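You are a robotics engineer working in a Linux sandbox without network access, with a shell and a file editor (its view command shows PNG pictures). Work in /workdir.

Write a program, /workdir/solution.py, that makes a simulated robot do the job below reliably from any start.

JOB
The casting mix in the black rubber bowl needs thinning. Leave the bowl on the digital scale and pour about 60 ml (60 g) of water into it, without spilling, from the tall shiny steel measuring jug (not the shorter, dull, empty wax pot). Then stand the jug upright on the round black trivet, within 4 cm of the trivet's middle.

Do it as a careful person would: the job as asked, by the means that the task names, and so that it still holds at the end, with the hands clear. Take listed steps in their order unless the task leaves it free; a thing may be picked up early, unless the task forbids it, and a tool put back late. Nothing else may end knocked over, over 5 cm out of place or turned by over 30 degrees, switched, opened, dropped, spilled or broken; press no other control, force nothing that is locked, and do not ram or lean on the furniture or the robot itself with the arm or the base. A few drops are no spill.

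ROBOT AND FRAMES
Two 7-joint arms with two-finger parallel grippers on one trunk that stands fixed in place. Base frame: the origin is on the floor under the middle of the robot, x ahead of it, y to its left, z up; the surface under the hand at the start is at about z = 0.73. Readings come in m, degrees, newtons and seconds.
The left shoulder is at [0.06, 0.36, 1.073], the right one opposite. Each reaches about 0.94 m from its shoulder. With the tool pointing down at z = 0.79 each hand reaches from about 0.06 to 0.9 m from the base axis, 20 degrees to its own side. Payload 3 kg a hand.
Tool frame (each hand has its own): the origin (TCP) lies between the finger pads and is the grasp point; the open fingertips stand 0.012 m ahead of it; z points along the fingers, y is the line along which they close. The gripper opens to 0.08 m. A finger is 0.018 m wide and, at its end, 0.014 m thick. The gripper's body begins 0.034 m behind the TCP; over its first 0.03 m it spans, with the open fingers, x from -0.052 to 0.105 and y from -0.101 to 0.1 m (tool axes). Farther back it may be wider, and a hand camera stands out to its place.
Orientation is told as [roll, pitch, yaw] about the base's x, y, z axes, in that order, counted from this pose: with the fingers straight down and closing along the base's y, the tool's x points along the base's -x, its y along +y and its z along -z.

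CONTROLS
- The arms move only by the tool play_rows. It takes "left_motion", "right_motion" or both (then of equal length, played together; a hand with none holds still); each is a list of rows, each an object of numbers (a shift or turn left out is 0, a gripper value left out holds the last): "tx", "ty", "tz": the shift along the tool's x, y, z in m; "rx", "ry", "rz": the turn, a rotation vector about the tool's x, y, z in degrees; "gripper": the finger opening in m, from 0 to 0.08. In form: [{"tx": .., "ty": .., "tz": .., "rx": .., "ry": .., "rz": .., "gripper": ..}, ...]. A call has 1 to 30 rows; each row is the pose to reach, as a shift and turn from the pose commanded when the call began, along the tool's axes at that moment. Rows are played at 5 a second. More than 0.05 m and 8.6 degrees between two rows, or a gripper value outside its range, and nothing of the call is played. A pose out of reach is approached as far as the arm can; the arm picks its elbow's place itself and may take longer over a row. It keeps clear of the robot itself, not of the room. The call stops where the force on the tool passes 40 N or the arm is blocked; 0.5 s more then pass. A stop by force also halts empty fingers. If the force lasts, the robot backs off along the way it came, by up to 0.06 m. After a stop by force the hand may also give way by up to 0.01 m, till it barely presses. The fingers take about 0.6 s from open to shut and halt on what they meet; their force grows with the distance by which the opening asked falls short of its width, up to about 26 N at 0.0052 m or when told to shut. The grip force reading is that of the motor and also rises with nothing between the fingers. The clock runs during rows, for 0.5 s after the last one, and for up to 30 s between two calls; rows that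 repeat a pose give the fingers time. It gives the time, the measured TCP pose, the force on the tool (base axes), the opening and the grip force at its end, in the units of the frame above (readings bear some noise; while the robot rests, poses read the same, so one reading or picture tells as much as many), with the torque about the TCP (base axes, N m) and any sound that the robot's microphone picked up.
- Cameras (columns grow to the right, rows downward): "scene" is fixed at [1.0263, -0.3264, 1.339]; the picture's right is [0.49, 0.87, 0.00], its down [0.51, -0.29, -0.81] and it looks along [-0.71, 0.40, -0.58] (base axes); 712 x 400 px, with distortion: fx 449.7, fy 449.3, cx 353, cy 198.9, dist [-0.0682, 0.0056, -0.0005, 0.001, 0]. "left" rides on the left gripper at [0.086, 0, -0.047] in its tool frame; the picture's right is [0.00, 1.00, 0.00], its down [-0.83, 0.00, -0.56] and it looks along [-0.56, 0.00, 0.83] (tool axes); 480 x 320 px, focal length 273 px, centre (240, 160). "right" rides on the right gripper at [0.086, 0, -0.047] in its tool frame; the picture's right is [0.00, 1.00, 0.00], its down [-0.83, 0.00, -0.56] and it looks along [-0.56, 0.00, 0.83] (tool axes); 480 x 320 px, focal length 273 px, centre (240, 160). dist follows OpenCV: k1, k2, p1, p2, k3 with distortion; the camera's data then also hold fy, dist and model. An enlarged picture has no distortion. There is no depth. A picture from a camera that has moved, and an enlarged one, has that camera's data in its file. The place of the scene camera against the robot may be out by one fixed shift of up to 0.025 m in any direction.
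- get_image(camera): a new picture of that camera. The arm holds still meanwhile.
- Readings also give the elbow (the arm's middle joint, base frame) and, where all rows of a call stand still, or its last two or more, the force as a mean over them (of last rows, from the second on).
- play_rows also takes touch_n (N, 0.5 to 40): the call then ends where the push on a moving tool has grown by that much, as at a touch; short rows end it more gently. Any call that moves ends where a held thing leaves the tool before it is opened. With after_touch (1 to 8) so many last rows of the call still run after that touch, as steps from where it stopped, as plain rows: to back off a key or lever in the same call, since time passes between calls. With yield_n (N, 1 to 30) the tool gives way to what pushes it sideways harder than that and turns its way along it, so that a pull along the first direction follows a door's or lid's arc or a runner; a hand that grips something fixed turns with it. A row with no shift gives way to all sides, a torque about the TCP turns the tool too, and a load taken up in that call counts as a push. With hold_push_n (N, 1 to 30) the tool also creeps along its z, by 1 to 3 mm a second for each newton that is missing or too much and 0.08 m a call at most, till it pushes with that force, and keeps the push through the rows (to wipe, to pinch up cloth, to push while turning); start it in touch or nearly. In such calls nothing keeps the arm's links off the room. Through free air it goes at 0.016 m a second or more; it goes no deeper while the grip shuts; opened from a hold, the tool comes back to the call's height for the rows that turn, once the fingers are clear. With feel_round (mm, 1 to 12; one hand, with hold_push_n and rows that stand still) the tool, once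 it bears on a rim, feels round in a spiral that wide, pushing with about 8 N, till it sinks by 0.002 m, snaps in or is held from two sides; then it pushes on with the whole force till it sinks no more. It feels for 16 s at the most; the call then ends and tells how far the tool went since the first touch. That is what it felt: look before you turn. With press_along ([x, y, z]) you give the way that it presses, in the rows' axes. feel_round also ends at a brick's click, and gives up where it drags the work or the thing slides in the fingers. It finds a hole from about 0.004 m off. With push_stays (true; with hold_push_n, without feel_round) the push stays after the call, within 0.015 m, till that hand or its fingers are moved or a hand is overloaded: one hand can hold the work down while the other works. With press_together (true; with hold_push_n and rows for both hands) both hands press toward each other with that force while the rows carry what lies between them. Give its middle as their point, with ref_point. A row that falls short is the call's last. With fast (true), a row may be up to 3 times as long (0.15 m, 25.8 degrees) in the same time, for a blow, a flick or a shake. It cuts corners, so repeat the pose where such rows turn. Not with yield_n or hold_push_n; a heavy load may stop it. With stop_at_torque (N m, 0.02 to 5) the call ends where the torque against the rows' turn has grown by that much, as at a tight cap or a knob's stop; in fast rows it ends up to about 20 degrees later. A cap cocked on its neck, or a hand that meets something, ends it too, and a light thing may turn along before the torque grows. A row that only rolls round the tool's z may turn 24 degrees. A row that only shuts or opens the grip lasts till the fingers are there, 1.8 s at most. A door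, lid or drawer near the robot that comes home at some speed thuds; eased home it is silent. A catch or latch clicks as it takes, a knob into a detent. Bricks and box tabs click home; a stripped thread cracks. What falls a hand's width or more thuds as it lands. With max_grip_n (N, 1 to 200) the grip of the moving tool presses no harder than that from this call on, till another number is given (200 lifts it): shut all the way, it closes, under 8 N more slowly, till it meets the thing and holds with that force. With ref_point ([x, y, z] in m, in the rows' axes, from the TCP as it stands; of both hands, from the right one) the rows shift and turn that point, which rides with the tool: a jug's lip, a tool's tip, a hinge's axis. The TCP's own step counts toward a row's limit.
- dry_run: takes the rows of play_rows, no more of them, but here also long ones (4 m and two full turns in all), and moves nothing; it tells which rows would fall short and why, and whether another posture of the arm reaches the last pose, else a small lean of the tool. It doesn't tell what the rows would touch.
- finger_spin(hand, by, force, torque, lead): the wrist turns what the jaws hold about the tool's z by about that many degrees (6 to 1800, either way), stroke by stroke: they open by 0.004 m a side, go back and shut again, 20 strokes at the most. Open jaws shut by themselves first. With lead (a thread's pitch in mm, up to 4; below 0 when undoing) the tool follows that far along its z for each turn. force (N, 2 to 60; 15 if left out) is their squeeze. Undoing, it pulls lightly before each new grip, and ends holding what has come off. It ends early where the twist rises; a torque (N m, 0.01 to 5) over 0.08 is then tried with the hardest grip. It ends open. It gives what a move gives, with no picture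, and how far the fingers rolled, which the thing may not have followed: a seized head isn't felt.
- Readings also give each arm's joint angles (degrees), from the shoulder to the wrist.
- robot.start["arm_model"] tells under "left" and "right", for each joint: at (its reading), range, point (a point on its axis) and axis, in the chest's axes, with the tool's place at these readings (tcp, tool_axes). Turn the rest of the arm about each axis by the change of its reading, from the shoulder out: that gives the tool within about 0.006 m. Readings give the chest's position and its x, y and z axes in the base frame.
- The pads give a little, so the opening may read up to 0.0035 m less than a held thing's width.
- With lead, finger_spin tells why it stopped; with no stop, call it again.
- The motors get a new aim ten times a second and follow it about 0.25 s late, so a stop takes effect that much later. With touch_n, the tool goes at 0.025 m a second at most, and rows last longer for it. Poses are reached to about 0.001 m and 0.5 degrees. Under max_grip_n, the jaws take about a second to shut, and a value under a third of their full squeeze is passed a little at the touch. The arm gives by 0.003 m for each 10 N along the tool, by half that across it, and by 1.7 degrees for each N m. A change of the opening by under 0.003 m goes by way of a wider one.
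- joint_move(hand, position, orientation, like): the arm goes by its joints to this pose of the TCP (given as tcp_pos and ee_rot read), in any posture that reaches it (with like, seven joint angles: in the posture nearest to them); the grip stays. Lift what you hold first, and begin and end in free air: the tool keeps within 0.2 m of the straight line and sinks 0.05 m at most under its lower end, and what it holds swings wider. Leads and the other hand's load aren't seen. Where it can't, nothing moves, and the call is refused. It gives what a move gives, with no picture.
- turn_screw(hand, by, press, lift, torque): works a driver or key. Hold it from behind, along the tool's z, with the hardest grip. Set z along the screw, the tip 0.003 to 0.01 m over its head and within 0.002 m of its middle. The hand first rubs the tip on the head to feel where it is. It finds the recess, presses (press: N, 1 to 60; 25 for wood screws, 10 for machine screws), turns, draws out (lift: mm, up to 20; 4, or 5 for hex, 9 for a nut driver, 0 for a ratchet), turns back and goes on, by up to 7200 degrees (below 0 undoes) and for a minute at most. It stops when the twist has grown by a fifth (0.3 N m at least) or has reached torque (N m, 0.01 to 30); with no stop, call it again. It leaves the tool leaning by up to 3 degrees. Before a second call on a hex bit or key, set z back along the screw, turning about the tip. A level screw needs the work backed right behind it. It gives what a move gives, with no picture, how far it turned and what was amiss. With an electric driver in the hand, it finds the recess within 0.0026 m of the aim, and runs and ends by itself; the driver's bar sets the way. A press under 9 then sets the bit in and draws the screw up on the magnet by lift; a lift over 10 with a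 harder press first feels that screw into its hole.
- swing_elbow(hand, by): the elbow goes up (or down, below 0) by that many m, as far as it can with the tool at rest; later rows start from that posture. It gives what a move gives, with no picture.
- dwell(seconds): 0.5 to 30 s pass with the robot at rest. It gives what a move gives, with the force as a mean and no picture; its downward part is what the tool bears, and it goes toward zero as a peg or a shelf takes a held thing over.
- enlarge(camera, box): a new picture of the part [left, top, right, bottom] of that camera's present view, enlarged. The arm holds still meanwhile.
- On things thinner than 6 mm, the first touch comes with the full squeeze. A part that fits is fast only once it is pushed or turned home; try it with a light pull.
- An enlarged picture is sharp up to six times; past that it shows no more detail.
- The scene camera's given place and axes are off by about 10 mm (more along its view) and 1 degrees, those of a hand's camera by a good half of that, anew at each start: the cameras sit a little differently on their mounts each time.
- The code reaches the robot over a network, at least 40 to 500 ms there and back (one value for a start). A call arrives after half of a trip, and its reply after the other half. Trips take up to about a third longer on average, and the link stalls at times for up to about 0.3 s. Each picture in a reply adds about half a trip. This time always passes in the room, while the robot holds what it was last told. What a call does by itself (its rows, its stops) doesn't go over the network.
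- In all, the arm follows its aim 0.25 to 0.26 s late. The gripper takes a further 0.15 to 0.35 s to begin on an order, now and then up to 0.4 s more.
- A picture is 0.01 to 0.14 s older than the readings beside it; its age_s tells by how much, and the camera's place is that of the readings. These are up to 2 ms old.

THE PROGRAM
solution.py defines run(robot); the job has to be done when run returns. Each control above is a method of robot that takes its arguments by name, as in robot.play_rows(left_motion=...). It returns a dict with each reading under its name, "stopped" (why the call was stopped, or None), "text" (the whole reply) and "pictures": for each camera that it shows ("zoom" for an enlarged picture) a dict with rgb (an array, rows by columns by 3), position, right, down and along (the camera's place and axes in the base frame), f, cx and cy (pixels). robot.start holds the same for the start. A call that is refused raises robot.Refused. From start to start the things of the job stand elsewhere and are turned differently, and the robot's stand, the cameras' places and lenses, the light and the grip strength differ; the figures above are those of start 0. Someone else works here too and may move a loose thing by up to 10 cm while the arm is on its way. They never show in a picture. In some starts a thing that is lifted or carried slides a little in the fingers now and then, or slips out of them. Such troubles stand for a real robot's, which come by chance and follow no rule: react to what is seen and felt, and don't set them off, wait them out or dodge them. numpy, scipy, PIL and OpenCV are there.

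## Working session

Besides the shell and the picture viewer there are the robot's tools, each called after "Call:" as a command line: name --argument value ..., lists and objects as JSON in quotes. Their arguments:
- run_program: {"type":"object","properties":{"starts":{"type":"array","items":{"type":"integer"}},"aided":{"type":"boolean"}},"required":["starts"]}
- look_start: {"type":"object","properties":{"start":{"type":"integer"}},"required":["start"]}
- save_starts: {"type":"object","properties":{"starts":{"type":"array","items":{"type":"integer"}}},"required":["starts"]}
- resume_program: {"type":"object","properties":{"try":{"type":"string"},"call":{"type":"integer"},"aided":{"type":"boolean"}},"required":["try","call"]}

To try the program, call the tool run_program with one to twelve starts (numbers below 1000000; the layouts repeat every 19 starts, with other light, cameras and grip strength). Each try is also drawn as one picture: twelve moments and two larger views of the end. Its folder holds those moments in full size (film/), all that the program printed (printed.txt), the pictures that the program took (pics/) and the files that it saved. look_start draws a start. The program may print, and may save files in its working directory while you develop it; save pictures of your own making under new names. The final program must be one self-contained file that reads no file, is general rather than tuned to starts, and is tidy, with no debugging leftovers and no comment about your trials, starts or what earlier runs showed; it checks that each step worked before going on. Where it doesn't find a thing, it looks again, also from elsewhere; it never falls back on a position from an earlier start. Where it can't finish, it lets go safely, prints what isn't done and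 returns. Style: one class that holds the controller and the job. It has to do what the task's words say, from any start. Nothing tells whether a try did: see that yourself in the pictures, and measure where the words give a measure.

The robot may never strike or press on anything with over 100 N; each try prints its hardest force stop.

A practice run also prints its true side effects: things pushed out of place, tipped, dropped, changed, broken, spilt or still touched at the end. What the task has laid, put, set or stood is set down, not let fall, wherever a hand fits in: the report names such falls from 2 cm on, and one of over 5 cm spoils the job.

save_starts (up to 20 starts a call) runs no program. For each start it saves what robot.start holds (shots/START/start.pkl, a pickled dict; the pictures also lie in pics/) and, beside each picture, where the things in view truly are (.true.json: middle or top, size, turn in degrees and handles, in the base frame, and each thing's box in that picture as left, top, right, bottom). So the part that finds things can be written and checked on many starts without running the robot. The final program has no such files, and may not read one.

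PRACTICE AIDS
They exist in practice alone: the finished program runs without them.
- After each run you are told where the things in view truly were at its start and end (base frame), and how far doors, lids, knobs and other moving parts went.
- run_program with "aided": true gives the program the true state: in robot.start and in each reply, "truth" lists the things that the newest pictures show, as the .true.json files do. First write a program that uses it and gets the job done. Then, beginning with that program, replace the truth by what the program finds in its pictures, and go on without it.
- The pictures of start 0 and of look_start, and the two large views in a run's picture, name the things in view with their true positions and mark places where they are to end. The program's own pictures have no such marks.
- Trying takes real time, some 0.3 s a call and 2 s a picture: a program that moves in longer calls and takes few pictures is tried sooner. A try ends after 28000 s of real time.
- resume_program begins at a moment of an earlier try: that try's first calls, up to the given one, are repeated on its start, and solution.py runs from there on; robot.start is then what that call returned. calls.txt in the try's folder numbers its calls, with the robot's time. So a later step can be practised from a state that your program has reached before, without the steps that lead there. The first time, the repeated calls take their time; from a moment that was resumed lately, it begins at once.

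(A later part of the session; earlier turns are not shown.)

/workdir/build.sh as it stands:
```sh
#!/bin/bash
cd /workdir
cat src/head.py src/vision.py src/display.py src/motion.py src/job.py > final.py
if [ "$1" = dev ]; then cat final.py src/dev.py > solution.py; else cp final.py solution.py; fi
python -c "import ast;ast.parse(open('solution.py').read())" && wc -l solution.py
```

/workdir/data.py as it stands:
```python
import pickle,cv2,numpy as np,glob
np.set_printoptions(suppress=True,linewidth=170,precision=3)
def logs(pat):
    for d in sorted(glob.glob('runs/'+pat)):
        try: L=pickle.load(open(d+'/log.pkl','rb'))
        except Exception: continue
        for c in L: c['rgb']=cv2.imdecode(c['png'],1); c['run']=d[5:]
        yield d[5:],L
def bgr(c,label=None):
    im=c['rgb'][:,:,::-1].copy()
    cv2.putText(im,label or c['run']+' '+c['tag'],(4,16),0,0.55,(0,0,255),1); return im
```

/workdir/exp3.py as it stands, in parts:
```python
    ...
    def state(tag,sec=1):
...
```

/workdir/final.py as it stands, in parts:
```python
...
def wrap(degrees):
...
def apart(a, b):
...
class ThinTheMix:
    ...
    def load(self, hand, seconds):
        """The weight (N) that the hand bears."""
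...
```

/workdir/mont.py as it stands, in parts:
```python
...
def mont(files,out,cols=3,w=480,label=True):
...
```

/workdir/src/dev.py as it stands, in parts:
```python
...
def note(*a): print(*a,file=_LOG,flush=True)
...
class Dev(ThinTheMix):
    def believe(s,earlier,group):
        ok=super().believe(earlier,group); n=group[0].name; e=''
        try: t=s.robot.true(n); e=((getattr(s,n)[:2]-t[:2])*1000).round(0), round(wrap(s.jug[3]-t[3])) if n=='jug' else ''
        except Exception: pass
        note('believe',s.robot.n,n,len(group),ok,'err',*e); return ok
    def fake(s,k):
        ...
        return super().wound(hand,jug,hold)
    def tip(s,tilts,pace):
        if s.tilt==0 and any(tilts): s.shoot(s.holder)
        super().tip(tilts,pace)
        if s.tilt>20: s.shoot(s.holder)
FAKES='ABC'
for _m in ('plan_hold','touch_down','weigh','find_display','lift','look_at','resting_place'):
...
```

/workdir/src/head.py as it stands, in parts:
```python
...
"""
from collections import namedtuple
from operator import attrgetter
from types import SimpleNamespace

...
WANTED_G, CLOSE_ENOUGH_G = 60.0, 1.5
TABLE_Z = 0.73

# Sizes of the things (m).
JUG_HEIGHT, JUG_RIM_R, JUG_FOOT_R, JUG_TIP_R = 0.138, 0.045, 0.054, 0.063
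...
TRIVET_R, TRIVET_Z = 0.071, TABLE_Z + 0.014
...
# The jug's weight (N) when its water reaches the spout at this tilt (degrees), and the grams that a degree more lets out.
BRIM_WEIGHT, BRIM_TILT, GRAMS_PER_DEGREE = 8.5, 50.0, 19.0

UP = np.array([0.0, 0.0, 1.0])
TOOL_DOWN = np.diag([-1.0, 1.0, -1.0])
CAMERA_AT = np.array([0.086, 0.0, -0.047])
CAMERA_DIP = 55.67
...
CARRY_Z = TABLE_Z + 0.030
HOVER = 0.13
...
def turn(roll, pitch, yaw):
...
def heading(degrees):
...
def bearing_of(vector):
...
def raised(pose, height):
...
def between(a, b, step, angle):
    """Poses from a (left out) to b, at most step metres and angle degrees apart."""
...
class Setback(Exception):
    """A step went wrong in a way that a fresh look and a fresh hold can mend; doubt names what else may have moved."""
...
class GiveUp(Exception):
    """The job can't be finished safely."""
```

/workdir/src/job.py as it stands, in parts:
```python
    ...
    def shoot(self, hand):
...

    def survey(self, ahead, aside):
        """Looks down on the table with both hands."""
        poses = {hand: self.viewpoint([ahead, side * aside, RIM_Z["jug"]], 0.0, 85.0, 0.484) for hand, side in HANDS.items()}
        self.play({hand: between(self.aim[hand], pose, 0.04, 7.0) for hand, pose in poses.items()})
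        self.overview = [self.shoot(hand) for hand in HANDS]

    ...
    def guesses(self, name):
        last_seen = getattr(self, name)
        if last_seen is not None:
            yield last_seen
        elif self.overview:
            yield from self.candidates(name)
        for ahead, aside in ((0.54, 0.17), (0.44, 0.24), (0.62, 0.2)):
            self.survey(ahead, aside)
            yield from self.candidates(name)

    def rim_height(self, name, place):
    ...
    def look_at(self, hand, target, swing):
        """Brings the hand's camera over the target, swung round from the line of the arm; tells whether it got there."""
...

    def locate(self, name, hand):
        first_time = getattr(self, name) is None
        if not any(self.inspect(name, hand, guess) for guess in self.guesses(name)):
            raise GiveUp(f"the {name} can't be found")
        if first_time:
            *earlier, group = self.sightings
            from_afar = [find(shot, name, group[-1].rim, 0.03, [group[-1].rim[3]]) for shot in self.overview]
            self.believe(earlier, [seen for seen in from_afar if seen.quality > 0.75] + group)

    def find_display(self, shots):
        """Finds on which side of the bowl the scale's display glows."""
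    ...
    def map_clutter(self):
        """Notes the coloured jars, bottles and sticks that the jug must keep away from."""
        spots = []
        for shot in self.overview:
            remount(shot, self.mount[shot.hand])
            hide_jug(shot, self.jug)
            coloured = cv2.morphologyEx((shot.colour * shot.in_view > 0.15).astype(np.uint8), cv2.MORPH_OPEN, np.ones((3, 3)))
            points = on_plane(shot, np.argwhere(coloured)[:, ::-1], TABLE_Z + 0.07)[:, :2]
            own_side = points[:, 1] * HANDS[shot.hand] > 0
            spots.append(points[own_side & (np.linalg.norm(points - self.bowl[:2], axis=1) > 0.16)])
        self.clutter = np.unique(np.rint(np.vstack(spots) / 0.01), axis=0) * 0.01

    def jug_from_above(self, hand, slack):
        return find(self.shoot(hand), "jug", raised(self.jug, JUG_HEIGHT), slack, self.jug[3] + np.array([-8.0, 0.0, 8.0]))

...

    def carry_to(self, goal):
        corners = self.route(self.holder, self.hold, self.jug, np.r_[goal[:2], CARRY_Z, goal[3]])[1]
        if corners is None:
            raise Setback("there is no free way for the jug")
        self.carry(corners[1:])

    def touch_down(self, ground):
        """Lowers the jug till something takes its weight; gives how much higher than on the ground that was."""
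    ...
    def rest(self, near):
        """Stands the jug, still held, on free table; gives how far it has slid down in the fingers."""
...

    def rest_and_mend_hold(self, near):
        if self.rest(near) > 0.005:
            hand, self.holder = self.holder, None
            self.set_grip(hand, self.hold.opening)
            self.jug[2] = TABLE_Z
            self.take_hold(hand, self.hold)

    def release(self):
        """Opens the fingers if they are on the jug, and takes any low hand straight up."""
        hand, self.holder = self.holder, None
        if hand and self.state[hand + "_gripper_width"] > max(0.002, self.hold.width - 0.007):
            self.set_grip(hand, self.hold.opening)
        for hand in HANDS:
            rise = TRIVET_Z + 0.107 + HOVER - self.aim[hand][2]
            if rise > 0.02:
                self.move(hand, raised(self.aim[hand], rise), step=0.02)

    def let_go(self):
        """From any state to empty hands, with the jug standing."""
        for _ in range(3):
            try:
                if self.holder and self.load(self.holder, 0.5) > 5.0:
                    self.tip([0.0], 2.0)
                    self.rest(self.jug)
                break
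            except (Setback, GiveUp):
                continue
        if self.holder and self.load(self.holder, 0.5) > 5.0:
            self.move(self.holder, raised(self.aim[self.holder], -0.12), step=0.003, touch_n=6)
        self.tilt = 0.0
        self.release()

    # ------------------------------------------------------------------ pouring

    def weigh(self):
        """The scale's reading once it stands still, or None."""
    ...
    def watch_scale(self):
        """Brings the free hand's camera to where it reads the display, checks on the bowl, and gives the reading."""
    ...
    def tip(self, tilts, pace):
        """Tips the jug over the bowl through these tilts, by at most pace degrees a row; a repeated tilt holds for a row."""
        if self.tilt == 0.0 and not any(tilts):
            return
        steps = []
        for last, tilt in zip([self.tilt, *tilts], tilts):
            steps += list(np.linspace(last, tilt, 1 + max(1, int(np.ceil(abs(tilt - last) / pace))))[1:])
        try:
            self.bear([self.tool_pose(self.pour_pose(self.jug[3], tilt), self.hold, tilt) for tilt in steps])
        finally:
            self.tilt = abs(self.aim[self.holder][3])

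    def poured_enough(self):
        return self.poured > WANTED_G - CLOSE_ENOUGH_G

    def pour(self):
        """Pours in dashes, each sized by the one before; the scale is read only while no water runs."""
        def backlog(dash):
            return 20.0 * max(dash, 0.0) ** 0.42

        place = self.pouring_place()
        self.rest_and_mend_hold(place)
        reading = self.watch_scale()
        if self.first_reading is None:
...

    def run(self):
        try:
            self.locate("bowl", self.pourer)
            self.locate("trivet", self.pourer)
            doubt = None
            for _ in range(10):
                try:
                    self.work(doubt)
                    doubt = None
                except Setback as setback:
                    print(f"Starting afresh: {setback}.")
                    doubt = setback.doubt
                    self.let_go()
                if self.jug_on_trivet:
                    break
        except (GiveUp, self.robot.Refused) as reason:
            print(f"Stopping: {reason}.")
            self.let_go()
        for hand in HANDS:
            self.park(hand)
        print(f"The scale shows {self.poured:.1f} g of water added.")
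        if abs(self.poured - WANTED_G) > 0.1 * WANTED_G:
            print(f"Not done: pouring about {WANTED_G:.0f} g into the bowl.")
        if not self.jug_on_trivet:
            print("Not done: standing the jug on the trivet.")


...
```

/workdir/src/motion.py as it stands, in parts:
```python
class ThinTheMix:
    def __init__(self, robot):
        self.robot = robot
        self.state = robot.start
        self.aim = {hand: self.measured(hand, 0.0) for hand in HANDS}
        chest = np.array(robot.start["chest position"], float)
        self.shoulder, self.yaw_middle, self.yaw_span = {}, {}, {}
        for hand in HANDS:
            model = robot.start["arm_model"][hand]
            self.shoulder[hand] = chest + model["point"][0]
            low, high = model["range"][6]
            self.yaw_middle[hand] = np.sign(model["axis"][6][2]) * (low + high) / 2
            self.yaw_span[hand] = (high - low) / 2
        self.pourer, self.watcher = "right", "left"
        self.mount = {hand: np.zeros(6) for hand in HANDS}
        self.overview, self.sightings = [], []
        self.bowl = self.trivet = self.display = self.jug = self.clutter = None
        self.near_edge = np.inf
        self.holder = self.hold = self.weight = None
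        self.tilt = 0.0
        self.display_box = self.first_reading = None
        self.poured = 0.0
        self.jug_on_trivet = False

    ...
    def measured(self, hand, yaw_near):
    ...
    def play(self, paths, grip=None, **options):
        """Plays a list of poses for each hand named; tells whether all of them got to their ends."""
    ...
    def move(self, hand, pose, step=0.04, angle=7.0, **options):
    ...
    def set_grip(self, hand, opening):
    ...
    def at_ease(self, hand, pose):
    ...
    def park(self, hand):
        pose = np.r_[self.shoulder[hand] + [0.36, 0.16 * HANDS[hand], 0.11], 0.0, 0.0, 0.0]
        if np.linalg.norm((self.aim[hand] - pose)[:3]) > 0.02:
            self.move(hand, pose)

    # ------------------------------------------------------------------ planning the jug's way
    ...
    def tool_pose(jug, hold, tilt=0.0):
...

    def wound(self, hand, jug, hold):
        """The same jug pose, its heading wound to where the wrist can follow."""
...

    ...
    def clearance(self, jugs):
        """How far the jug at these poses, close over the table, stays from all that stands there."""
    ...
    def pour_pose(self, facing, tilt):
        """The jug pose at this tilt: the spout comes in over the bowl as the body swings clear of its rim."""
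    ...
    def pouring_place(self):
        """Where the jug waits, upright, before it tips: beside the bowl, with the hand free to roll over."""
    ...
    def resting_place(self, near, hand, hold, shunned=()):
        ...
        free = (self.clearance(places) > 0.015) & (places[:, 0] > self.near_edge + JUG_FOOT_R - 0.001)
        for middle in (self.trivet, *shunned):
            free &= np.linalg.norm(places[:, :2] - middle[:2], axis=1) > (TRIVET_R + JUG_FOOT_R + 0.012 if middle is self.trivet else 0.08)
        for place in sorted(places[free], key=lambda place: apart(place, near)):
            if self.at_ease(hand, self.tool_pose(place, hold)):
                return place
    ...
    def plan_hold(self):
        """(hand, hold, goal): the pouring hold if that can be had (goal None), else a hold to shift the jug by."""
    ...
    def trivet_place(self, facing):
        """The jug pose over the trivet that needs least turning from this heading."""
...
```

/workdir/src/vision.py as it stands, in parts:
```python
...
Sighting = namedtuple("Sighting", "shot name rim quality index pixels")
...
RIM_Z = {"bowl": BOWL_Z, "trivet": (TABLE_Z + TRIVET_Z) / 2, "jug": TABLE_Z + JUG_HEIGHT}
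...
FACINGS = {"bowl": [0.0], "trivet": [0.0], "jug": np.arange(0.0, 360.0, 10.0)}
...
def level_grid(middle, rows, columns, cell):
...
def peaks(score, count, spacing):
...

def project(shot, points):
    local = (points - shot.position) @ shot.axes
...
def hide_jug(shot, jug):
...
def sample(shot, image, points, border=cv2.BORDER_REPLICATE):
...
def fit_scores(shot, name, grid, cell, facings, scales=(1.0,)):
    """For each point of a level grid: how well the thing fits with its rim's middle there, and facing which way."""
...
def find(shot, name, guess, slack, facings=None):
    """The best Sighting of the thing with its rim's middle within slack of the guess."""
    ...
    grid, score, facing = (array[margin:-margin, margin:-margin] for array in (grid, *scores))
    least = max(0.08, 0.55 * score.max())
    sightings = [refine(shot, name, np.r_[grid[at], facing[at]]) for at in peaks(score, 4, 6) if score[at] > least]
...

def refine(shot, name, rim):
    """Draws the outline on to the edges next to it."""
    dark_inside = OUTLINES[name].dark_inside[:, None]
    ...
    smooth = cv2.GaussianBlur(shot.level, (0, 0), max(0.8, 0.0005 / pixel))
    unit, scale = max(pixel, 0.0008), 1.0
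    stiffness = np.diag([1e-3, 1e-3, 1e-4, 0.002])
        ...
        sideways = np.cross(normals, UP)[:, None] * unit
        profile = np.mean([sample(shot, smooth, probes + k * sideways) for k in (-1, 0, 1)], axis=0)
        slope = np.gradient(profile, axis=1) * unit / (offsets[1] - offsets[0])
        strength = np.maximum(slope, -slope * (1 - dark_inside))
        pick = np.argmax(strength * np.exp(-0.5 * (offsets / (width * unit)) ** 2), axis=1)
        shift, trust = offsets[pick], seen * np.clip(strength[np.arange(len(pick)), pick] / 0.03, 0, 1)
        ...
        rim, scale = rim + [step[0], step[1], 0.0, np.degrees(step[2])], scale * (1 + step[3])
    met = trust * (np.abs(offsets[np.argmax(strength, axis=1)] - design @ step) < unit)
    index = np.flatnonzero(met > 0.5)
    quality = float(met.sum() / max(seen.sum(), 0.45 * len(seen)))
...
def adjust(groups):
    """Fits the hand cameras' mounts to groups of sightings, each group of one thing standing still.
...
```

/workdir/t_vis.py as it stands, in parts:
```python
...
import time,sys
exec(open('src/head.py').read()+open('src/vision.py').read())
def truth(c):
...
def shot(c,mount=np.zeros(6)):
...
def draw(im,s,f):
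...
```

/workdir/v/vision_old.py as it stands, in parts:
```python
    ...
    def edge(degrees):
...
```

```bash
cd /workdir; cp src/vision.py /tmp/vision_old.py; python - <<'EOF'
p='src/vision.py'; s=open(p).read()
s=s.replace('''        profile = np.mean([sample(shot, smooth, probes + k * sideways) for k in (-1, 0, 1)], axis=0)
        slope = np.gradient(profile, axis=1) * unit / (offsets[1] - offsets[0])
        strength = np.maximum(slope, -slope * (1 - dark_inside))
''','''        before, middle, after = (sample(shot, smooth, probes + k * sideways) for k in (-1, 0, 1))
        slope = np.gradient((before + middle + after) / 3, axis=1) * unit / (offsets[1] - offsets[0])
        strength = np.maximum(slope, -slope * (1 - dark_inside))
''')
s=s.replace('''    met = trust * (np.abs(offsets[np.argmax(strength, axis=1)] - design @ step) < unit)
''','''    edge = (np.arange(len(points)), np.argmax(strength, axis=1))
    runs_along = np.abs(after - before)[edge] < ALONG * np.abs(slope[edge])
    met = trust * runs_along * (np.abs(offsets[edge[1]] - design @ step) < unit)
''')
open(p,'w').write(s)
EOF
cat > t2.py <<'EOF'
from t_vis import *
import t_vis
out={}
def add(k,v): out.setdefault(k,[]).append(v)
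rng=np.random.default_rng(0)
for run,L in logs('0[01][0189]*'):
    if run[:3] not in('008','009','010','011'): continue
    for c in L:
        if c['zoom'] or 'steel measuring jug' not in c['truth'] or 'trivet' not in c['truth']: continue
        T=truth(c); P=c['path']
        if run=='011_start30' and c['time']>330: continue
        kind='insp' if P.endswith('inspect') else 'hover' if P.endswith('jug_from_above') else 'held' if P=='stand_on_trivet' else 'watch' if P=='pour/watch_scale' else None
        if not kind: continue
        s=shot(c,c['mount']); s2=shot(c,c['mount'])
        if c['jug'] is not None: hide_jug(s2,c['jug'])
        for A in (99,1.0,0.7):
            t_vis.ALONG=A
            for n in T:
                t=T[n]; cen=np.abs(project(s,t[:3])-[240,160]).max()<45
                if (kind=='insp' and cen) or (kind=='hover' and n=='jug' and apart(c['jug'],t)<0.01) or (kind=='held' and n=='trivet' and apart(c['jug'],t)<0.015) or (kind=='watch' and n=='bowl') or (kind=='hover' and n=='trivet' and P.startswith('stand')):
                    f=find(s if n=='jug' else s2,n,t,0.012,[t[3]]); add((kind,n,A),f.quality)
            if kind=='insp' and np.abs(project(s,T['trivet'][:3])-[240,160]).max()<45 and apart(T['jug'],T['trivet'])>0.1:
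                g=np.r_[T['trivet'][:2],RIM_Z['jug'],0]
                best=max((refine(s,'jug',g+[*rng.uniform(-.04,.04,2),0,rng.uniform(0,360)]) for _ in range(60)),key=quality_of); add(('false jug on trivet','',A),best.quality)
            if (kind=='held' and apart(c['jug'],T['trivet'])>0.04):
                add(('false held','',A),find(s2,'trivet',np.r_[c['jug'][:2],RIM_Z['trivet']],0.015).quality)
for k in sorted(out): v=np.sort(out[k]); print(k,len(v),v[:5].round(2),'med %.2f'%np.median(v),v[-3:].round(2))
EOF
time python t2.py
```

```text
('false held', '', 0.7) 6 [0.1  0.15 0.17 0.24 0.28] med 0.20 [0.24 0.28 0.41]
('false held', '', 1.0) 6 [0.18 0.2  0.24 0.27 0.31] med 0.25 [0.27 0.31 0.41]
('false held', '', 99) 6 [0.27 0.28 0.36 0.38 0.39] med 0.37 [0.38 0.39 0.46]
('false jug on trivet', '', 0.7) 60 [0.17 0.17 0.19 0.2  0.2 ] med 0.30 [0.45 0.46 0.5 ]
('false jug on trivet', '', 1.0) 60 [0.17 0.19 0.21 0.21 0.22] med 0.33 [0.5  0.5  0.53]
('false jug on trivet', '', 99) 60 [0.3  0.3  0.31 0.31 0.32] med 0.43 [0.53 0.54 0.57]
('held', 'trivet', 0.7) 24 [0.53 0.58 0.61 0.63 0.64] med 0.77 [0.92 0.92 0.94]
('held', 'trivet', 1.0) 24 [0.56 0.61 0.61 0.63 0.67] med 0.80 [0.92 0.94 0.95]
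('held', 'trivet', 99) 24 [0.58 0.61 0.63 0.66 0.67] med 0.82 [0.92 0.94 0.95]
('hover', 'jug', 0.7) 68 [0.6  0.64 0.67 0.7  0.7 ] med 0.79 [0.89 0.89 0.92]
('hover', 'jug', 1.0) 68 [0.61 0.65 0.68 0.72 0.72] med 0.81 [0.91 0.92 0.93]
('hover', 'jug', 99) 68 [0.62 0.69 0.7  0.74 0.74] med 0.84 [0.94 0.94 0.95]
('hover', 'trivet', 0.7) 24 [0.62 0.65 0.65 0.65 0.68] med 0.77 [0.97 0.97 0.99]
('hover', 'trivet', 1.0) 24 [0.62 0.65 0.65 0.65 0.68] med 0.77 [0.97 0.97 0.99]
('hover', 'trivet', 99) 24 [0.62 0.65 0.65 0.65 0.68] med 0.79 [0.97 0.97 0.99]
('insp', 'bowl', 0.7) 55 [0.31 0.44 0.44 0.64 0.65] med 0.75 [0.85 0.88 0.92]
('insp', 'bowl', 1.0) 55 [0.36 0.44 0.46 0.64 0.67] med 0.75 [0.86 0.88 0.93]
('insp', 'bowl', 99) 55 [0.43 0.5  0.5  0.65 0.68] med 0.76 [0.88 0.88 0.93]
('insp', 'jug', 0.7) 111 [0.54 0.58 0.6  0.61 0.64] med 0.80 [0.89 0.91 0.91]
('insp', 'jug', 1.0) 111 [0.61 0.61 0.64 0.67 0.68] med 0.84 [0.93 0.93 0.93]
('insp', 'jug', 99) 111 [0.67 0.71 0.71 0.73 0.74] med 0.87 [0.96 0.97 0.97]
('insp', 'trivet', 0.7) 60 [0.57 0.61 0.65 0.85 0.88] med 0.97 [1. 1. 1.]
('insp', 'trivet', 1.0) 60 [0.61 0.61 0.65 0.87 0.88] med 0.99 [1. 1. 1.]
('insp', 'trivet', 99) 60 [0.67 0.67 0.69 0.89 0.89] med 0.99 [1. 1. 1.]
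('watch', 'bowl', 0.7) 26 [0.65 0.71 0.89 0.91 0.92] med 0.94 [0.97 0.97 0.97]
('watch', 'bowl', 1.0) 26 [0.66 0.71 0.89 0.93 0.93] med 0.94 [0.97 0.99 0.99]
('watch', 'bowl', 99) 26 [0.73 0.75 0.89 0.93 0.93] med 0.94 [0.98 0.99 0.99]
real	1m20.019s
user	1m20.043s
sys	0m0.247s
```

```bash
cd /workdir; sed -i 's/< ALONG \* np.abs(slope\[edge\])/< np.abs(slope[edge])/' src/vision.py; cat > t1.py <<'EOF'
from t_vis import *
from mont import mont
ims=[]
for run,L in logs('011_start32'):
    P=[c for c in L if c['path'].endswith('inspect') and c['time']>245]
    for c in P[1:3]:
        t=truth(c)['jug']; s=shot(c,c['mount']); f=find(s,'jug',t,0.11); g=find(s,'jug',t,0.01,[t[3]])
        grid=level_grid(t,133,133,0.0015); sc,fa=fit_scores(s,'jug',grid,0.0015,FACINGS['jug'],(0.975,1.025)); sc=sc[60:-60,60:-60]
        print(f.quality,g.quality,'true score',sc[70:77,70:77].max(),[(at,round(sc[at],2)) for at in peaks(sc,6,6)], s.table_level)
        im=bgr(c,'%.2f %.2f'%(f.quality,g.quality)); draw(im,s,f); ims.append(im)
n=0
for run,L in logs('0[01][0189]*'):
    if run[:3] not in('008','009','010','011'): continue
    for c in L:
        if c['path'].endswith('inspect') and c['jug'] is None and 'trivet' in c['truth'] and c['time']<22:
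            t=truth(c)['bowl']; s=shot(c,c['mount'])
            if np.abs(project(s,t[:3])-[240,160]).max()>45: continue
            f=find(s,'bowl',t,0.03)
            if f.quality<0.66: im=bgr(c,run+' %.2f'%f.quality); draw(im,s,f); ims.append(im)
mont(ims[:6],'v/a.png',3,440)
EOF
python t1.py
```

```text
0.8877551020408163 0.8979591836734694 true score 0.4554887115955353 [((np.int64(73), np.int64(72)), np.float64(0.46)), ((np.int64(2), np.int64(64)), np.float64(0.4)), ((np.int64(48), np.int64(65)), np.float64(0.38)), ((np.int64(56), np.int64(69)), np.float64(0.34)), ((np.int64(2), np.int64(57)), np.float64(0.34)), ((np.int64(9), np.int64(70)), np.float64(0.28))] 4.762174
0.49138407737641127 0.7244644685252037 true score 0.28589433431625366 [((np.int64(19), np.int64(45)), np.float64(0.54)), ((np.int64(79), np.int64(56)), np.float64(0.47)), ((np.int64(79), np.int64(49)), np.float64(0.42)), ((np.int64(26), np.int64(49)), np.float64(0.4)), ((np.int64(72), np.int64(49)), np.float64(0.37)), ((np.int64(17), np.int64(52)), np.float64(0.37))] 4.7791233
```

View /workdir/v/a.png

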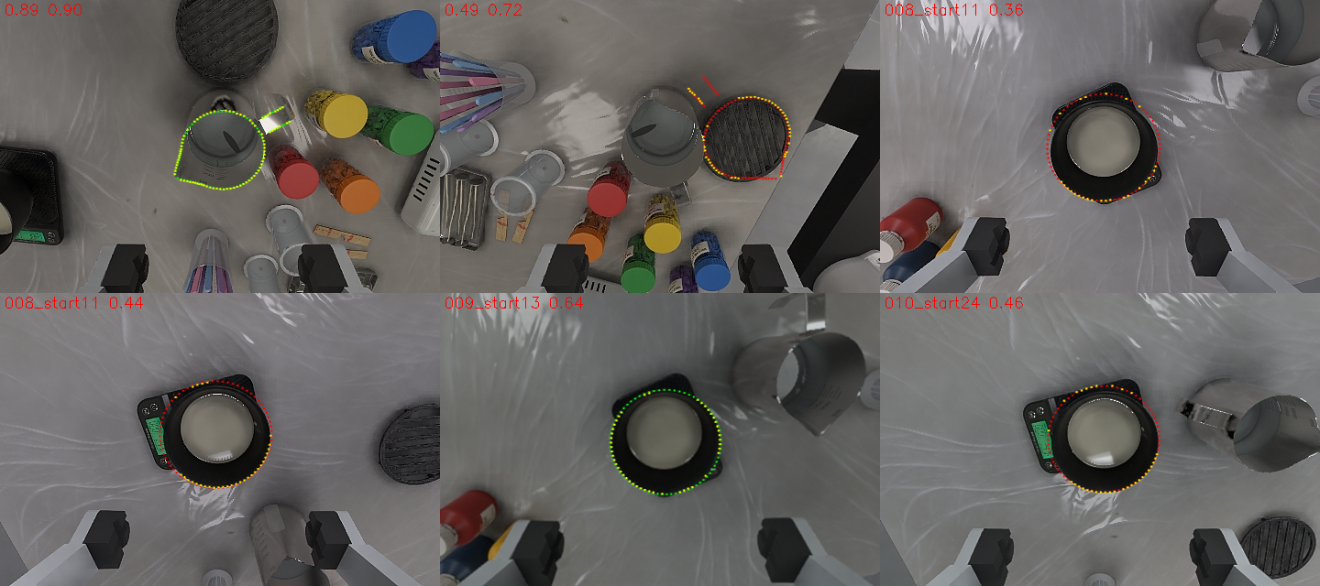

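```bash
cd /workdir; python - <<'EOF'
p='src/vision.py'; s=open(p).read()
old=s[s.index('    least = max(0.08'):s.index('def refine(')]
new='''    least = max(0.08, 0.4 * score.max())
    sightings = [refine(shot, name, np.r_[grid[at], facing[at]], scale)
                 for at in peaks(score, 14, 5) if score[at] > least for scale in (0.96, 1.0, 1.04)]
    if not sightings:
        return Sighting(shot, name, guess, 0.0, None, None)
    place = max(sightings, key=quality_of).rim[:3]
    return max(sightings + [refine(shot, name, np.r_[place, facing], 1.0) for facing in facings], key=quality_of)


'''
s=s.replace(old,new)
s=s.replace('''def refine(shot, name, rim):
    """Draws the outline on to the edges next to it."""''','''def refine(shot, name, rim, scale):
    """Draws the outline, first laid out at this scale, on to the edges next to it."""''')
s=s.replace("unit, scale = max(pixel, 0.0008), 1.0","unit = max(pixel, 0.0008)")
open(p,'w').write(s)
EOF
cat > t2.py <<'EOF'
from t_vis import *
out={}
def add(k,v): out.setdefault(k,[]).append(v)
rng=np.random.default_rng(0)
for run,L in logs(sys.argv[1]):
    if run[:3]<'008': continue
    for c in L:
        if c['zoom'] or 'steel measuring jug' not in c['truth'] or 'trivet' not in c['truth']: continue
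        T=truth(c); P=c['path']
        if run=='011_start30' and c['time']>330: continue
        if not P.endswith('inspect'): continue
        s=shot(c,c['mount']); s2=shot(c,c['mount'])
        if c['jug'] is not None: hide_jug(s2,c['jug'])
        for n,t in T.items():
            if np.abs(project(s,t[:3])-[240,160]).max()<45:
                f=find(s if n=='jug' else s2,n,t+[*rng.uniform(-.02,.02,2),0,0],0.11); e=apart(f.rim,t)*1000; a=abs(wrap(f.rim[3]-t[3])) if n=='jug' else 0
                add((n,'ok' if e<13 and a<6 else 'WRONG'),f.quality)
                if e>13 or a>6: print(run,c['time'],n,round(e),round(a),round(f.quality,2))
                if n=='trivet' and apart(T['jug'],t)>0.17: add(('false jug',''),find(s,'jug',np.r_[t[:2],RIM_Z['jug']],0.08).quality)
                if n=='jug' and apart(T['trivet'],t)>0.17: add(('false trivet',''),find(s,'trivet',np.r_[t[:2],RIM_Z['trivet']],0.08).quality)
                if n=='trivet' and apart(T['bowl'],t)>0.17: add(('false bowl',''),find(s,'bowl',np.r_[t[:2],RIM_Z['bowl']],0.08).quality)
for k in sorted(out): v=np.sort(out[k]); print(k,len(v),v[:5].round(2),'med %.2f'%np.median(v),v[-4:].round(2))
EOF
(python t2.py '00[89]*' > /tmp/a.txt & python t2.py '01[01]*' > /tmp/b.txt; wait); cat /tmp/a.txt /tmp/b.txt
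```

```text
009_start13 163.0 jug 76 19 0.66
('bowl', 'ok') 21 [0.69 0.69 0.71 0.71 0.74] med 0.81 [0.85 0.86 0.88 0.88]
('false bowl', '') 19 [0. 0. 0. 0. 0.] med 0.00 [0. 0. 0. 0.]
('false jug', '') 19 [0.46 0.47 0.47 0.54 0.54] med 0.63 [0.69 0.69 0.71 0.72]
('false trivet', '') 26 [0.65 0.68 0.7  0.7  0.71] med 0.75 [0.81 0.82 0.82 0.83]
('jug', 'WRONG') 1 [0.66] med 0.66 [0.66]
('jug', 'ok') 27 [0.73 0.73 0.75 0.76 0.8 ] med 0.86 [0.89 0.9  0.91 0.91]
('trivet', 'ok') 19 [0.9  0.94 0.94 0.94 0.96] med 1.00 [1. 1. 1. 1.]
010_start19 7.8 bowl 13 0 0.69
011_start32 257.9 jug 91 43 0.55
011_start32 302.7 jug 92 43 0.55
011_start34 137.7 jug 129 49 0.76
('bowl', 'WRONG') 1 [0.69] med 0.69 [0.69]
('bowl', 'ok') 33 [0.71 0.72 0.72 0.74 0.74] med 0.78 [0.85 0.86 0.86 0.88]
('false bowl', '') 41 [0. 0. 0. 0. 0.] med 0.00 [0. 0. 0. 0.]
('false jug', '') 32 [0.5  0.51 0.53 0.56 0.58] med 0.66 [0.71 0.71 0.71 0.72]
('false trivet', '') 67 [0.6  0.61 0.61 0.61 0.66] med 0.75 [0.84 0.84 0.85 0.87]
('jug', 'WRONG') 3 [0.55 0.55 0.76] med 0.55 [0.55 0.55 0.76]
('jug', 'ok') 80 [0.61 0.69 0.69 0.69 0.69] med 0.84 [0.92 0.92 0.93 0.93]
('trivet', 'ok') 41 [0.9  0.92 0.93 0.93 0.94] med 0.99 [1. 1. 1. 1.]
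```

```bash
cd /workdir; cat > t3.py <<'EOF'
import glob,numpy as np
from scipy.optimize import least_squares
np.set_printoptions(suppress=True,precision=2,linewidth=160)
R=[]
for f in sorted(glob.glob('runs/0*/dev.txt')):
    if f[5:8]<'008': continue
    W=[l.split() for l in open(f) if l.startswith('weigh')]
    seq=[(float(w[5]),float(w[3])-247.6) for w in W if float(w[5])>20 and w[3]!='None']
    if len(seq)>2: R.append(np.array(seq))
rows=[]
for r in R:
    d=np.diff(np.r_[0,r[:,1]])
    for k in range(1,len(r)): rows.append((d[k-1],r[k,0]-r[k-1,0],d[k],k,r[k-1,1]))
X=np.array(rows); print(len(R),len(X))
def B(d,p): return p[0]*(np.maximum(d+p[2],1e-3))**p[1]
def Binv(e,p): return np.maximum(np.maximum(e/p[0],0)**(1/p[1])-p[2],0)
def pred(p,X): return Binv(B(X[:,0],p)-X[:,0]+p[3]*X[:,1],p)
def res(p,X): return (pred(p,X)-X[:,2])/np.sqrt(X[:,2]+3)
for name,Y in(('all',X),('late',X[X[:,3]>1])):
  for lab,p in (('old',np.array([20,0.42,0,19])),('fit',least_squares(res,[20,0.42,1,19],args=(Y,),loss='soft_l1').x)):
    e=pred(p,Y)-Y[:,2]; late=Y[:,4]>48
    print(name,lab,p,'rms',e.std().round(2),'bias',e.mean().round(2),'| end game',e[late].mean().round(2),e[late].std().round(2),np.sort(e[late])[:4])
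print(X[X[:,0]<2.5])
import pickle
L=pickle.load(open('runs/011_start30/log.pkl','rb')); j=L[-1]['truth']['steel measuring jug']; print({k:j[k] for k in('centre','yaw','tilt','foot_top_z')})
EOF
python t3.py
```

```text
25 113
all old [20.    0.42  0.   19.  ] rms 2.9 bias 0.3 | end game 0.17 1.77 [-6.12 -2.66 -2.42 -1.9 ]
all fit [21.2   0.41  1.85 17.17] rms 2.7 bias -0.21 | end game -0.16 1.41 [-3.29 -2.76 -2.13 -2.04]
late old [20.    0.42  0.   19.  ] rms 1.95 bias 0.15 | end game 0.17 1.77 [-6.12 -2.66 -2.42 -1.9 ]
late fit [11.01  0.53  0.73 18.53] rms 1.73 bias -0.35 | end game -0.42 1.26 [-2.6  -2.41 -2.34 -2.29]
[[ 1.3   2.    7.6   1.    1.3 ]
 [ 0.8   0.84  5.8   5.   56.1 ]
 [ 0.    2.   17.    1.    0.  ]
 [ 1.7   2.   14.5   1.    1.7 ]
 [ 2.1   0.09  1.9   6.   58.3 ]
 [ 0.6   2.    9.5   1.    0.6 ]
 [ 0.1   1.12  8.5   5.   57.7 ]
 [ 0.9   0.64  4.    5.   57.1 ]
 [ 1.7   0.65  3.9   4.   55.1 ]]
{'centre': [0.383, 0.078, 0.805], 'yaw': 132.0, 'tilt': 13, 'foot_top_z': [0.717, 0.893]}
```

```bash
cd /workdir; python - <<'EOF'
def edit(p,*pairs):
    s=open(p).read()
    for a,b in pairs:
        assert s.count(a)==1,(p,a,s.count(a))
        s=s.replace(a,b)
    open(p,'w').write(s)
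def span(p,a,b):
    s=open(p).read(); return s[s.index(a):s.index(b)]
edit('src/head.py',
 ("from collections import namedtuple\n","from collections import namedtuple\nfrom copy import copy\n"),
 ("8.5, 50.0, 19.0","8.5, 50.0, 18.0"),
 ("UP = np.array([0.0, 0.0, 1.0])\n","UP = np.array([0.0, 0.0, 1.0])\nUPRIGHT = np.eye(3)\n"))
edit('src/vision.py',
 ("peaks(score, 14, 5)","peaks(score, 6, 6)"),
 ('''def project(shot, points):''','''def set_upright(shot, pivot, lean):
    """The shot with its camera swung about the pivot, so that what leans in this way seems to stand upright."""
    shot = copy(shot)
    shot.given_position, shot.position = (pivot + lean.T @ (at - pivot) for at in (shot.given_position, shot.position))
    shot.given_axes, shot.axes = lean.T @ shot.given_axes, lean.T @ shot.axes
    return shot


def project(shot, points):'''))
edit('src/motion.py',
 ("        self.near_edge = np.inf\n","        self.lean = UPRIGHT\n        self.near_edge = np.inf\n"),
 ('''        if np.linalg.norm((self.aim[hand] - pose)[:3]) > 0.02:
            self.move(hand, pose)
''','''        if np.linalg.norm((self.aim[hand] - pose)[:3]) > 0.02 and not self.move(hand, pose):
            with suppress(self.robot.Refused):
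                self.state = self.robot.joint_move(hand=hand, position=pose[:3].tolist(), orientation=pose[3:].tolist(),
                                                   like=self.robot.start[hand + "_joint angles"])
                self.aim[hand] = self.measured(hand, 0.0)
'''),
 ('''    def wound(self''','''    def grip_pose(self, hold, drawn_back=0.0):
        """The tool pose for this hold on the jug as it stands or leans, drawn back along the fingers by so much."""
        pose = raised(self.tool_pose(self.jug, hold), drawn_back)
        roll, pitch, yaw = Rotation.from_matrix(self.lean @ turn(*pose[3:])).as_euler("xyz", degrees=True)
        return np.r_[self.jug[:3] + self.lean @ (pose[:3] - self.jug[:3]), roll, pitch, pose[5] + wrap(yaw - pose[5])]

    def wound(self'''),
 ('''        for middle in (self.trivet, *shunned):
            free &= np.linalg.norm(places[:, :2] - middle[:2], axis=1) > (TRIVET_R + JUG_FOOT_R + 0.012 if middle is self.trivet else 0.08)
''','''        for middle, radius in [(self.trivet, TRIVET_R + JUG_FOOT_R + 0.012)] + [(spot, 0.08) for spot in shunned]:
            free &= np.linalg.norm(places[:, :2] - middle[:2], axis=1) > radius
'''))
edit('src/head.py',("from copy import copy\n","from contextlib import suppress\nfrom copy import copy\n"))
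J='src/job.py'
edit(J,
 ("    def survey(self, ahead, aside):","    def survey(self, ahead, aside, dip):"),
 ('0.0, 85.0, 0.484)','0.0, dip, 0.484)'),
 ('''        for ahead, aside in ((0.54, 0.17), (0.44, 0.24), (0.62, 0.2)):
            self.survey(ahead, aside)
''','''        for ahead, aside, dip in ((0.54, 0.17, 85.0), (0.44, 0.24, 80.0), (0.6, 0.2, 68.0)):
            self.survey(ahead, aside, dip)
'''),
 (span(J,'    def believe(','    def locate('),'''    def believe(self, earlier, group, lean=UPRIGHT):
        """Takes a group of sightings of one thing for true, if they agree; tells whether they do."""
        result = adjust(earlier[-6:] + [group])
        if result is None:
            return False
        self.sightings = earlier + [group]
        self.mount, rim = result
        if group[0].name == "bowl":
            self.bowl = rim[:3]
        elif group[0].name == "trivet":
            self.trivet = rim[:3]
            self.near_edge = min(self.near_edge, rim[0] - TRIVET_R)
        else:
            self.jug, self.lean = np.r_[rim[:3] - JUG_HEIGHT * lean[:, 2], rim[3]], lean
            self.near_edge = min(self.near_edge, self.jug[0] - JUG_FOOT_R)
        return True

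    def believe_leaning(self, group):
        """The same for sightings that may be of the jug with one side of its foot up on the trivet's edge."""
        middle = np.mean([seen.rim[:3] for seen in group], axis=0)
        distance = apart(middle, self.trivet)
        if group[0].name != "jug" or not 0.095 < distance < 0.15:
            return False
        angle = np.interp(distance, [0.111, 0.119, 0.136], [16.0, 13.0, 9.0])
        lean = Rotation.from_rotvec(angle * heading(bearing_of(middle - self.trivet) + 90.0), degrees=True).as_matrix()
        middle[2] = RIM_Z["jug"] + 0.006
        group = [find(set_upright(seen.shot, middle, lean), "jug", middle, 0.015) for seen in group]
        return min(map(quality_of, group)) > 0.55 and self.believe(self.sightings, group, lean)

    def inspect(self, name, hand, guess):
        """Measures the thing near the guess from two sides; tells whether it is there."""
        self.park(self.watcher if hand == self.pourer else self.pourer)
        sightings, shots = [], []
        for swing in (-40, 60, 10, -70, 85, 35):
            target = np.r_[guess[:2], self.rim_height(name, guess)]
            if len(shots) - len(sightings) == 3 or not self.look_at(hand, target, swing):
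                continue
            shots.append(self.shoot(hand))
            if name != "jug" and self.jug is not None:
                hide_jug(shots[-1], self.jug)
            seen = find(shots[-1], name, target, 0.03)
            if seen.quality < 0.7:
                seen = max(seen, find(shots[-1], name, target, 0.11), key=quality_of)
            if seen.quality < 0.55:
                continue
            pairs = [[other, seen] for other in reversed(sightings)]
            agreed = any(self.believe(self.sightings, pair) or self.believe_leaning(pair) for pair in pairs)
            if agreed and (name != "bowl" or self.find_display(shots)):
                return True
            sightings.append(seen)
            guess = max(sightings, key=quality_of).rim
        return False

'''),
 (span(J,'    def jug_from_above(','    def carry_to('),'''    def sight_jug(self, shot, slack):
        """The jug's Sighting in a picture taken from close above it."""
        rim = self.jug[:3] + JUG_HEIGHT * self.lean[:, 2]
        return find(set_upright(shot, rim, self.lean), "jug", rim, slack, self.jug[3] + np.array([-8.0, 0.0, 8.0]))

    def still_there(self, name, shot):
        """Tells whether the picture shows the bowl or the trivet where it was measured."""
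        hide_jug(shot, self.jug)
        seen = find(shot, name, getattr(self, name), 0.015)
        return seen.quality > 0.5 and apart(seen.rim, getattr(self, name)) < 0.02

    # ------------------------------------------------------------------ handling the jug

    def pick_up(self, hand, hold):
        self.jug = self.wound(hand, self.jug, hold)
        if not self.move(hand, self.grip_pose(hold, HOVER), grip=hold.opening):
            raise Setback("the hand didn't get over the jug")
        seen = self.sight_jug(self.shoot(hand), 0.012)
        if seen.quality < 0.5 or not self.believe(self.sightings[:-1], self.sightings[-1] + [seen], self.lean):
            raise Setback("the jug isn't where it was")
        self.jug = self.wound(hand, self.jug, hold)
        if not self.move(hand, self.grip_pose(hold, 0.06), step=0.02):
            raise Setback("the hand didn't get down to the jug")
        self.take_hold(hand, hold)
        self.lift()

    def take_hold(self, hand, hold):
        """Feels down round the jug's wall with the open fingers, and shuts them."""
        pose = self.grip_pose(hold)
        self.move(hand, pose, step=0.004, touch_n=3)
        if self.aim[hand][2] > pose[2] + 0.008:
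            raise Setback("the fingers met something on their way down")
        self.holder, self.hold, self.lean = hand, hold, UPRIGHT
        if abs(self.set_grip(hand, max(0.0, hold.width - 0.009)) - hold.width) > 0.0032:
            raise Setback("the fingers didn't shut on the jug")

    def lift(self):
        """Raises the jug a little, and checks by its weight and its pull on the wrist that it hangs as meant."""
        hand = self.holder
        goal = np.r_[self.jug[:2], max(CARRY_Z, self.jug[2] + 0.016), self.jug[3]]
        self.bear(between(self.aim[hand], self.tool_pose(goal, self.hold), 0.006, 2.0))
        self.weight = self.load(hand, 2.0)
        lever = np.cross(self.state[hand + "_wrist_torque"], UP) / max(self.weight, 1.0)
        if self.weight < 4.0 or apart(self.aim[hand][:3] + lever, self.jug) > 0.018:
            raise Setback("the jug doesn't hang in the hand as it should")

    def bear(self, poses):
        """Moves the hand that bears the jug."""
        arrived = self.play({self.holder: poses})
        self.follow_jug()
        if "left the tool" in (self.state["stopped"] or "") or self.state[self.holder + "_contact_force"][2] > -3.0:
            raise Setback("the jug no longer hangs in the hand")
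        if not arrived:
            raise Setback("the hand was held up on its way")

    def follow_jug(self):
        """Takes the upright jug's pose from where the hand is."""
        tool = self.aim[self.holder]
        level = np.r_[0.0, 0.0, 0.0, tool[5] - self.hold.bearing - 90.0 * self.hold.side]
        self.jug = np.r_[tool[:3] - self.tool_pose(level, self.hold)[:3], level[3]]

    def carry(self, corners, step=0.012):
        for corner in corners:
            self.bear([self.tool_pose(pose, self.hold) for pose in between(self.jug, corner, step, 5.0)])

'''),
 (span(J,'    def let_go(','    # ------------------------------------------------------------------ pouring'),'''    def bears_jug(self):
        return self.holder is not None and self.load(self.holder, 0.5) > 5.0

    def let_go(self):
        """From any state to empty hands, with the jug standing."""
        if self.holder == self.pourer:
            self.park(self.watcher)
        for _ in range(3):
            if self.bears_jug():
                with suppress(Setback, GiveUp, self.robot.Refused):
                    self.right_jug()
                    self.rest(self.jug)
        if self.bears_jug():
            self.move(self.holder, raised(self.aim[self.holder], -0.12), step=0.003, touch_n=6)
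        self.tilt = 0.0
        self.release()

'''),
 ('''            hide_jug(shot, self.jug)
            if find(shot, "bowl", self.bowl, 0.02).quality < 0.6:
''','''            if not self.still_there("bowl", shot):
'''),
 ('''        if self.tilt == 0.0 and not any(tilts):
            return
''',''),
 ('''    def poured_enough(''','''    def right_jug(self):
        if self.tilt > 0.0:
            self.tip([0.0], 2.0)
            self.tilt = 0.0

    def poured_enough('''),
 (span(J,'    def pour(self)','    def run(self)'),'''    def dash(self, tilt):
        """Lets water run for a moment at this tilt, stops it, and gives the grams that came."""
        self.tip([tilt] * 13 + [tilt - 5.0] * 6, 1.25)
        reading = self.weigh()
        if reading is None:
            raise Setback("the scale's display couldn't be read")
        before, self.poured = self.poured, reading - self.first_reading
        return self.poured - before

    def pour_dashes(self):
        """Pours in dashes, each sized by the one before; the scale is read only while no water runs."""
        def backlog(grams):
            """The water (g) that has to stand above the spout for a dash of this size."""
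            return 21.0 * (max(grams, 0.0) + 1.8) ** 0.41

        tilt = BRIM_TILT + (BRIM_WEIGHT - self.weight) / (0.00981 * GRAMS_PER_DEGREE) + (1.0 if self.poured < 20 else -1.5)
        self.tip([tilt - 5.0], 1.2)
        for _ in range(25):
            came = self.dash(tilt)
            if self.poured_enough():
                return
            wanted = min(0.6 * (WANTED_G - self.poured) + 1.0, 22.0)
            tilt += np.clip((came + backlog(wanted) - backlog(came)) / GRAMS_PER_DEGREE, -1.5, 2.0)
            if tilt > 75.0 or came < -5.0:
                break
        raise GiveUp("the scale doesn't show the water arriving")

    def pour(self):
        place = self.pouring_place()
        self.check_hold(place)
        self.carry_to(place)
        reading = self.watch_scale()
        if self.first_reading is None:
            self.first_reading = reading
        self.poured = reading - self.first_reading
        if not self.poured_enough():
            self.carry([self.pour_pose(place[3], 0.0)], 0.008)
            self.pour_dashes()
            self.right_jug()
            self.carry([place], 0.008)
        self.park(self.watcher)
        self.check_hold(place)

    # ------------------------------------------------------------------ the job

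    def stand_on_trivet(self, just_measured):
        hand = self.holder
        self.carry_to(self.trivet_place(self.jug[3]))
        if not (just_measured or self.still_there("trivet", self.shoot(hand))) or self.touch_down(TRIVET_Z) < -0.007:
            raise Setback("the trivet isn't under the jug", doubt="trivet")
        self.release()
        self.jug[2] = TRIVET_Z
        shot = self.shoot(hand)
        seen = self.sight_jug(shot, 0.02)
        if seen.quality < 0.5 or apart(seen.rim, self.trivet) > CENTRED or not self.still_there("trivet", shot):
            raise Setback("the jug isn't seen on the trivet's middle", doubt="trivet")
        self.jug_on_trivet = True

    def work(self, doubt):
        """One go at what is left of the job, from empty hands to empty hands."""
        if doubt:
            self.locate(doubt, self.pourer)
        self.locate("jug", self.pourer)
        if self.clutter is None:
            self.map_clutter()
        if self.poured_enough() and apart(self.jug, self.trivet) < CENTRED:
            self.jug_on_trivet = True
            return
        hand, hold, goal = self.plan_hold()
        if hand != self.pourer:
            self.locate("jug", hand)
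        self.pick_up(hand, hold)
        if goal is not None:
            self.rest(goal)
            self.release()
            return
        if not self.poured_enough():
            self.pour()
        self.stand_on_trivet(just_measured=doubt == "trivet")

'''),
 (span(J,'    def rest_and_mend_hold(','    def release('),'''    def check_hold(self, near):
        """Feels on the table whether the jug has slid in the fingers, grips it anew if so, and lifts it again."""
        if self.rest(near) > 0.005:
            hand, self.holder = self.holder, None
            self.set_grip(hand, self.hold.opening)
            self.jug[2] = TABLE_Z
            self.take_hold(hand, self.hold)
        self.lift()

'''))
edit('src/head.py',("TABLE_Z = 0.73\n","CENTRED = 0.025\nTABLE_Z = 0.73\n"))
D='src/dev.py'
edit(D,
 ("def believe(s,earlier,group):\n        ok=super().believe(earlier,group)","def believe(s,earlier,group,lean=UPRIGHT):\n        ok=super().believe(earlier,group,lean)"),
 ("        note('believe'","        if lean is not UPRIGHT: note('LEAN',round(np.degrees(np.arccos(lean[2,2])),1),'true',s.robot.T.get('steel measuring jug',{}).get('tilt'),'D',round(apart(group[0].rim,s.trivet),3),ok,[round(g.quality,2) for g in group])\n        note('believe'"),
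 (span(D,"    def tip(s,","FAKES="),'''    def stand_on_trivet(s,just_measured):
        if s.fake('L'):
            goal=s.trivet_place(s.jug[3])
            for _ in range(100):
                d=s.rng.uniform(0.074,0.118); q=goal+np.r_[d*heading(s.rng.uniform(0,360)),0]
                if q[0]>goal[0]-0.01 and s.clearance(q)[0]>0.02 and s.at_ease(s.holder,s.tool_pose(q,s.hold)): break
            note('FAKE lean',round(d,3)); s.carry_to(q); s.touch_down(TRIVET_Z); s.release(); raise Setback('fake')
        super().stand_on_trivet(just_measured)
'''),
 ("FAKES='ABC'","FAKES='L'"))
EOF
./build.sh dev; python -c "
import solution"
```

```text
1214 solution.py
```

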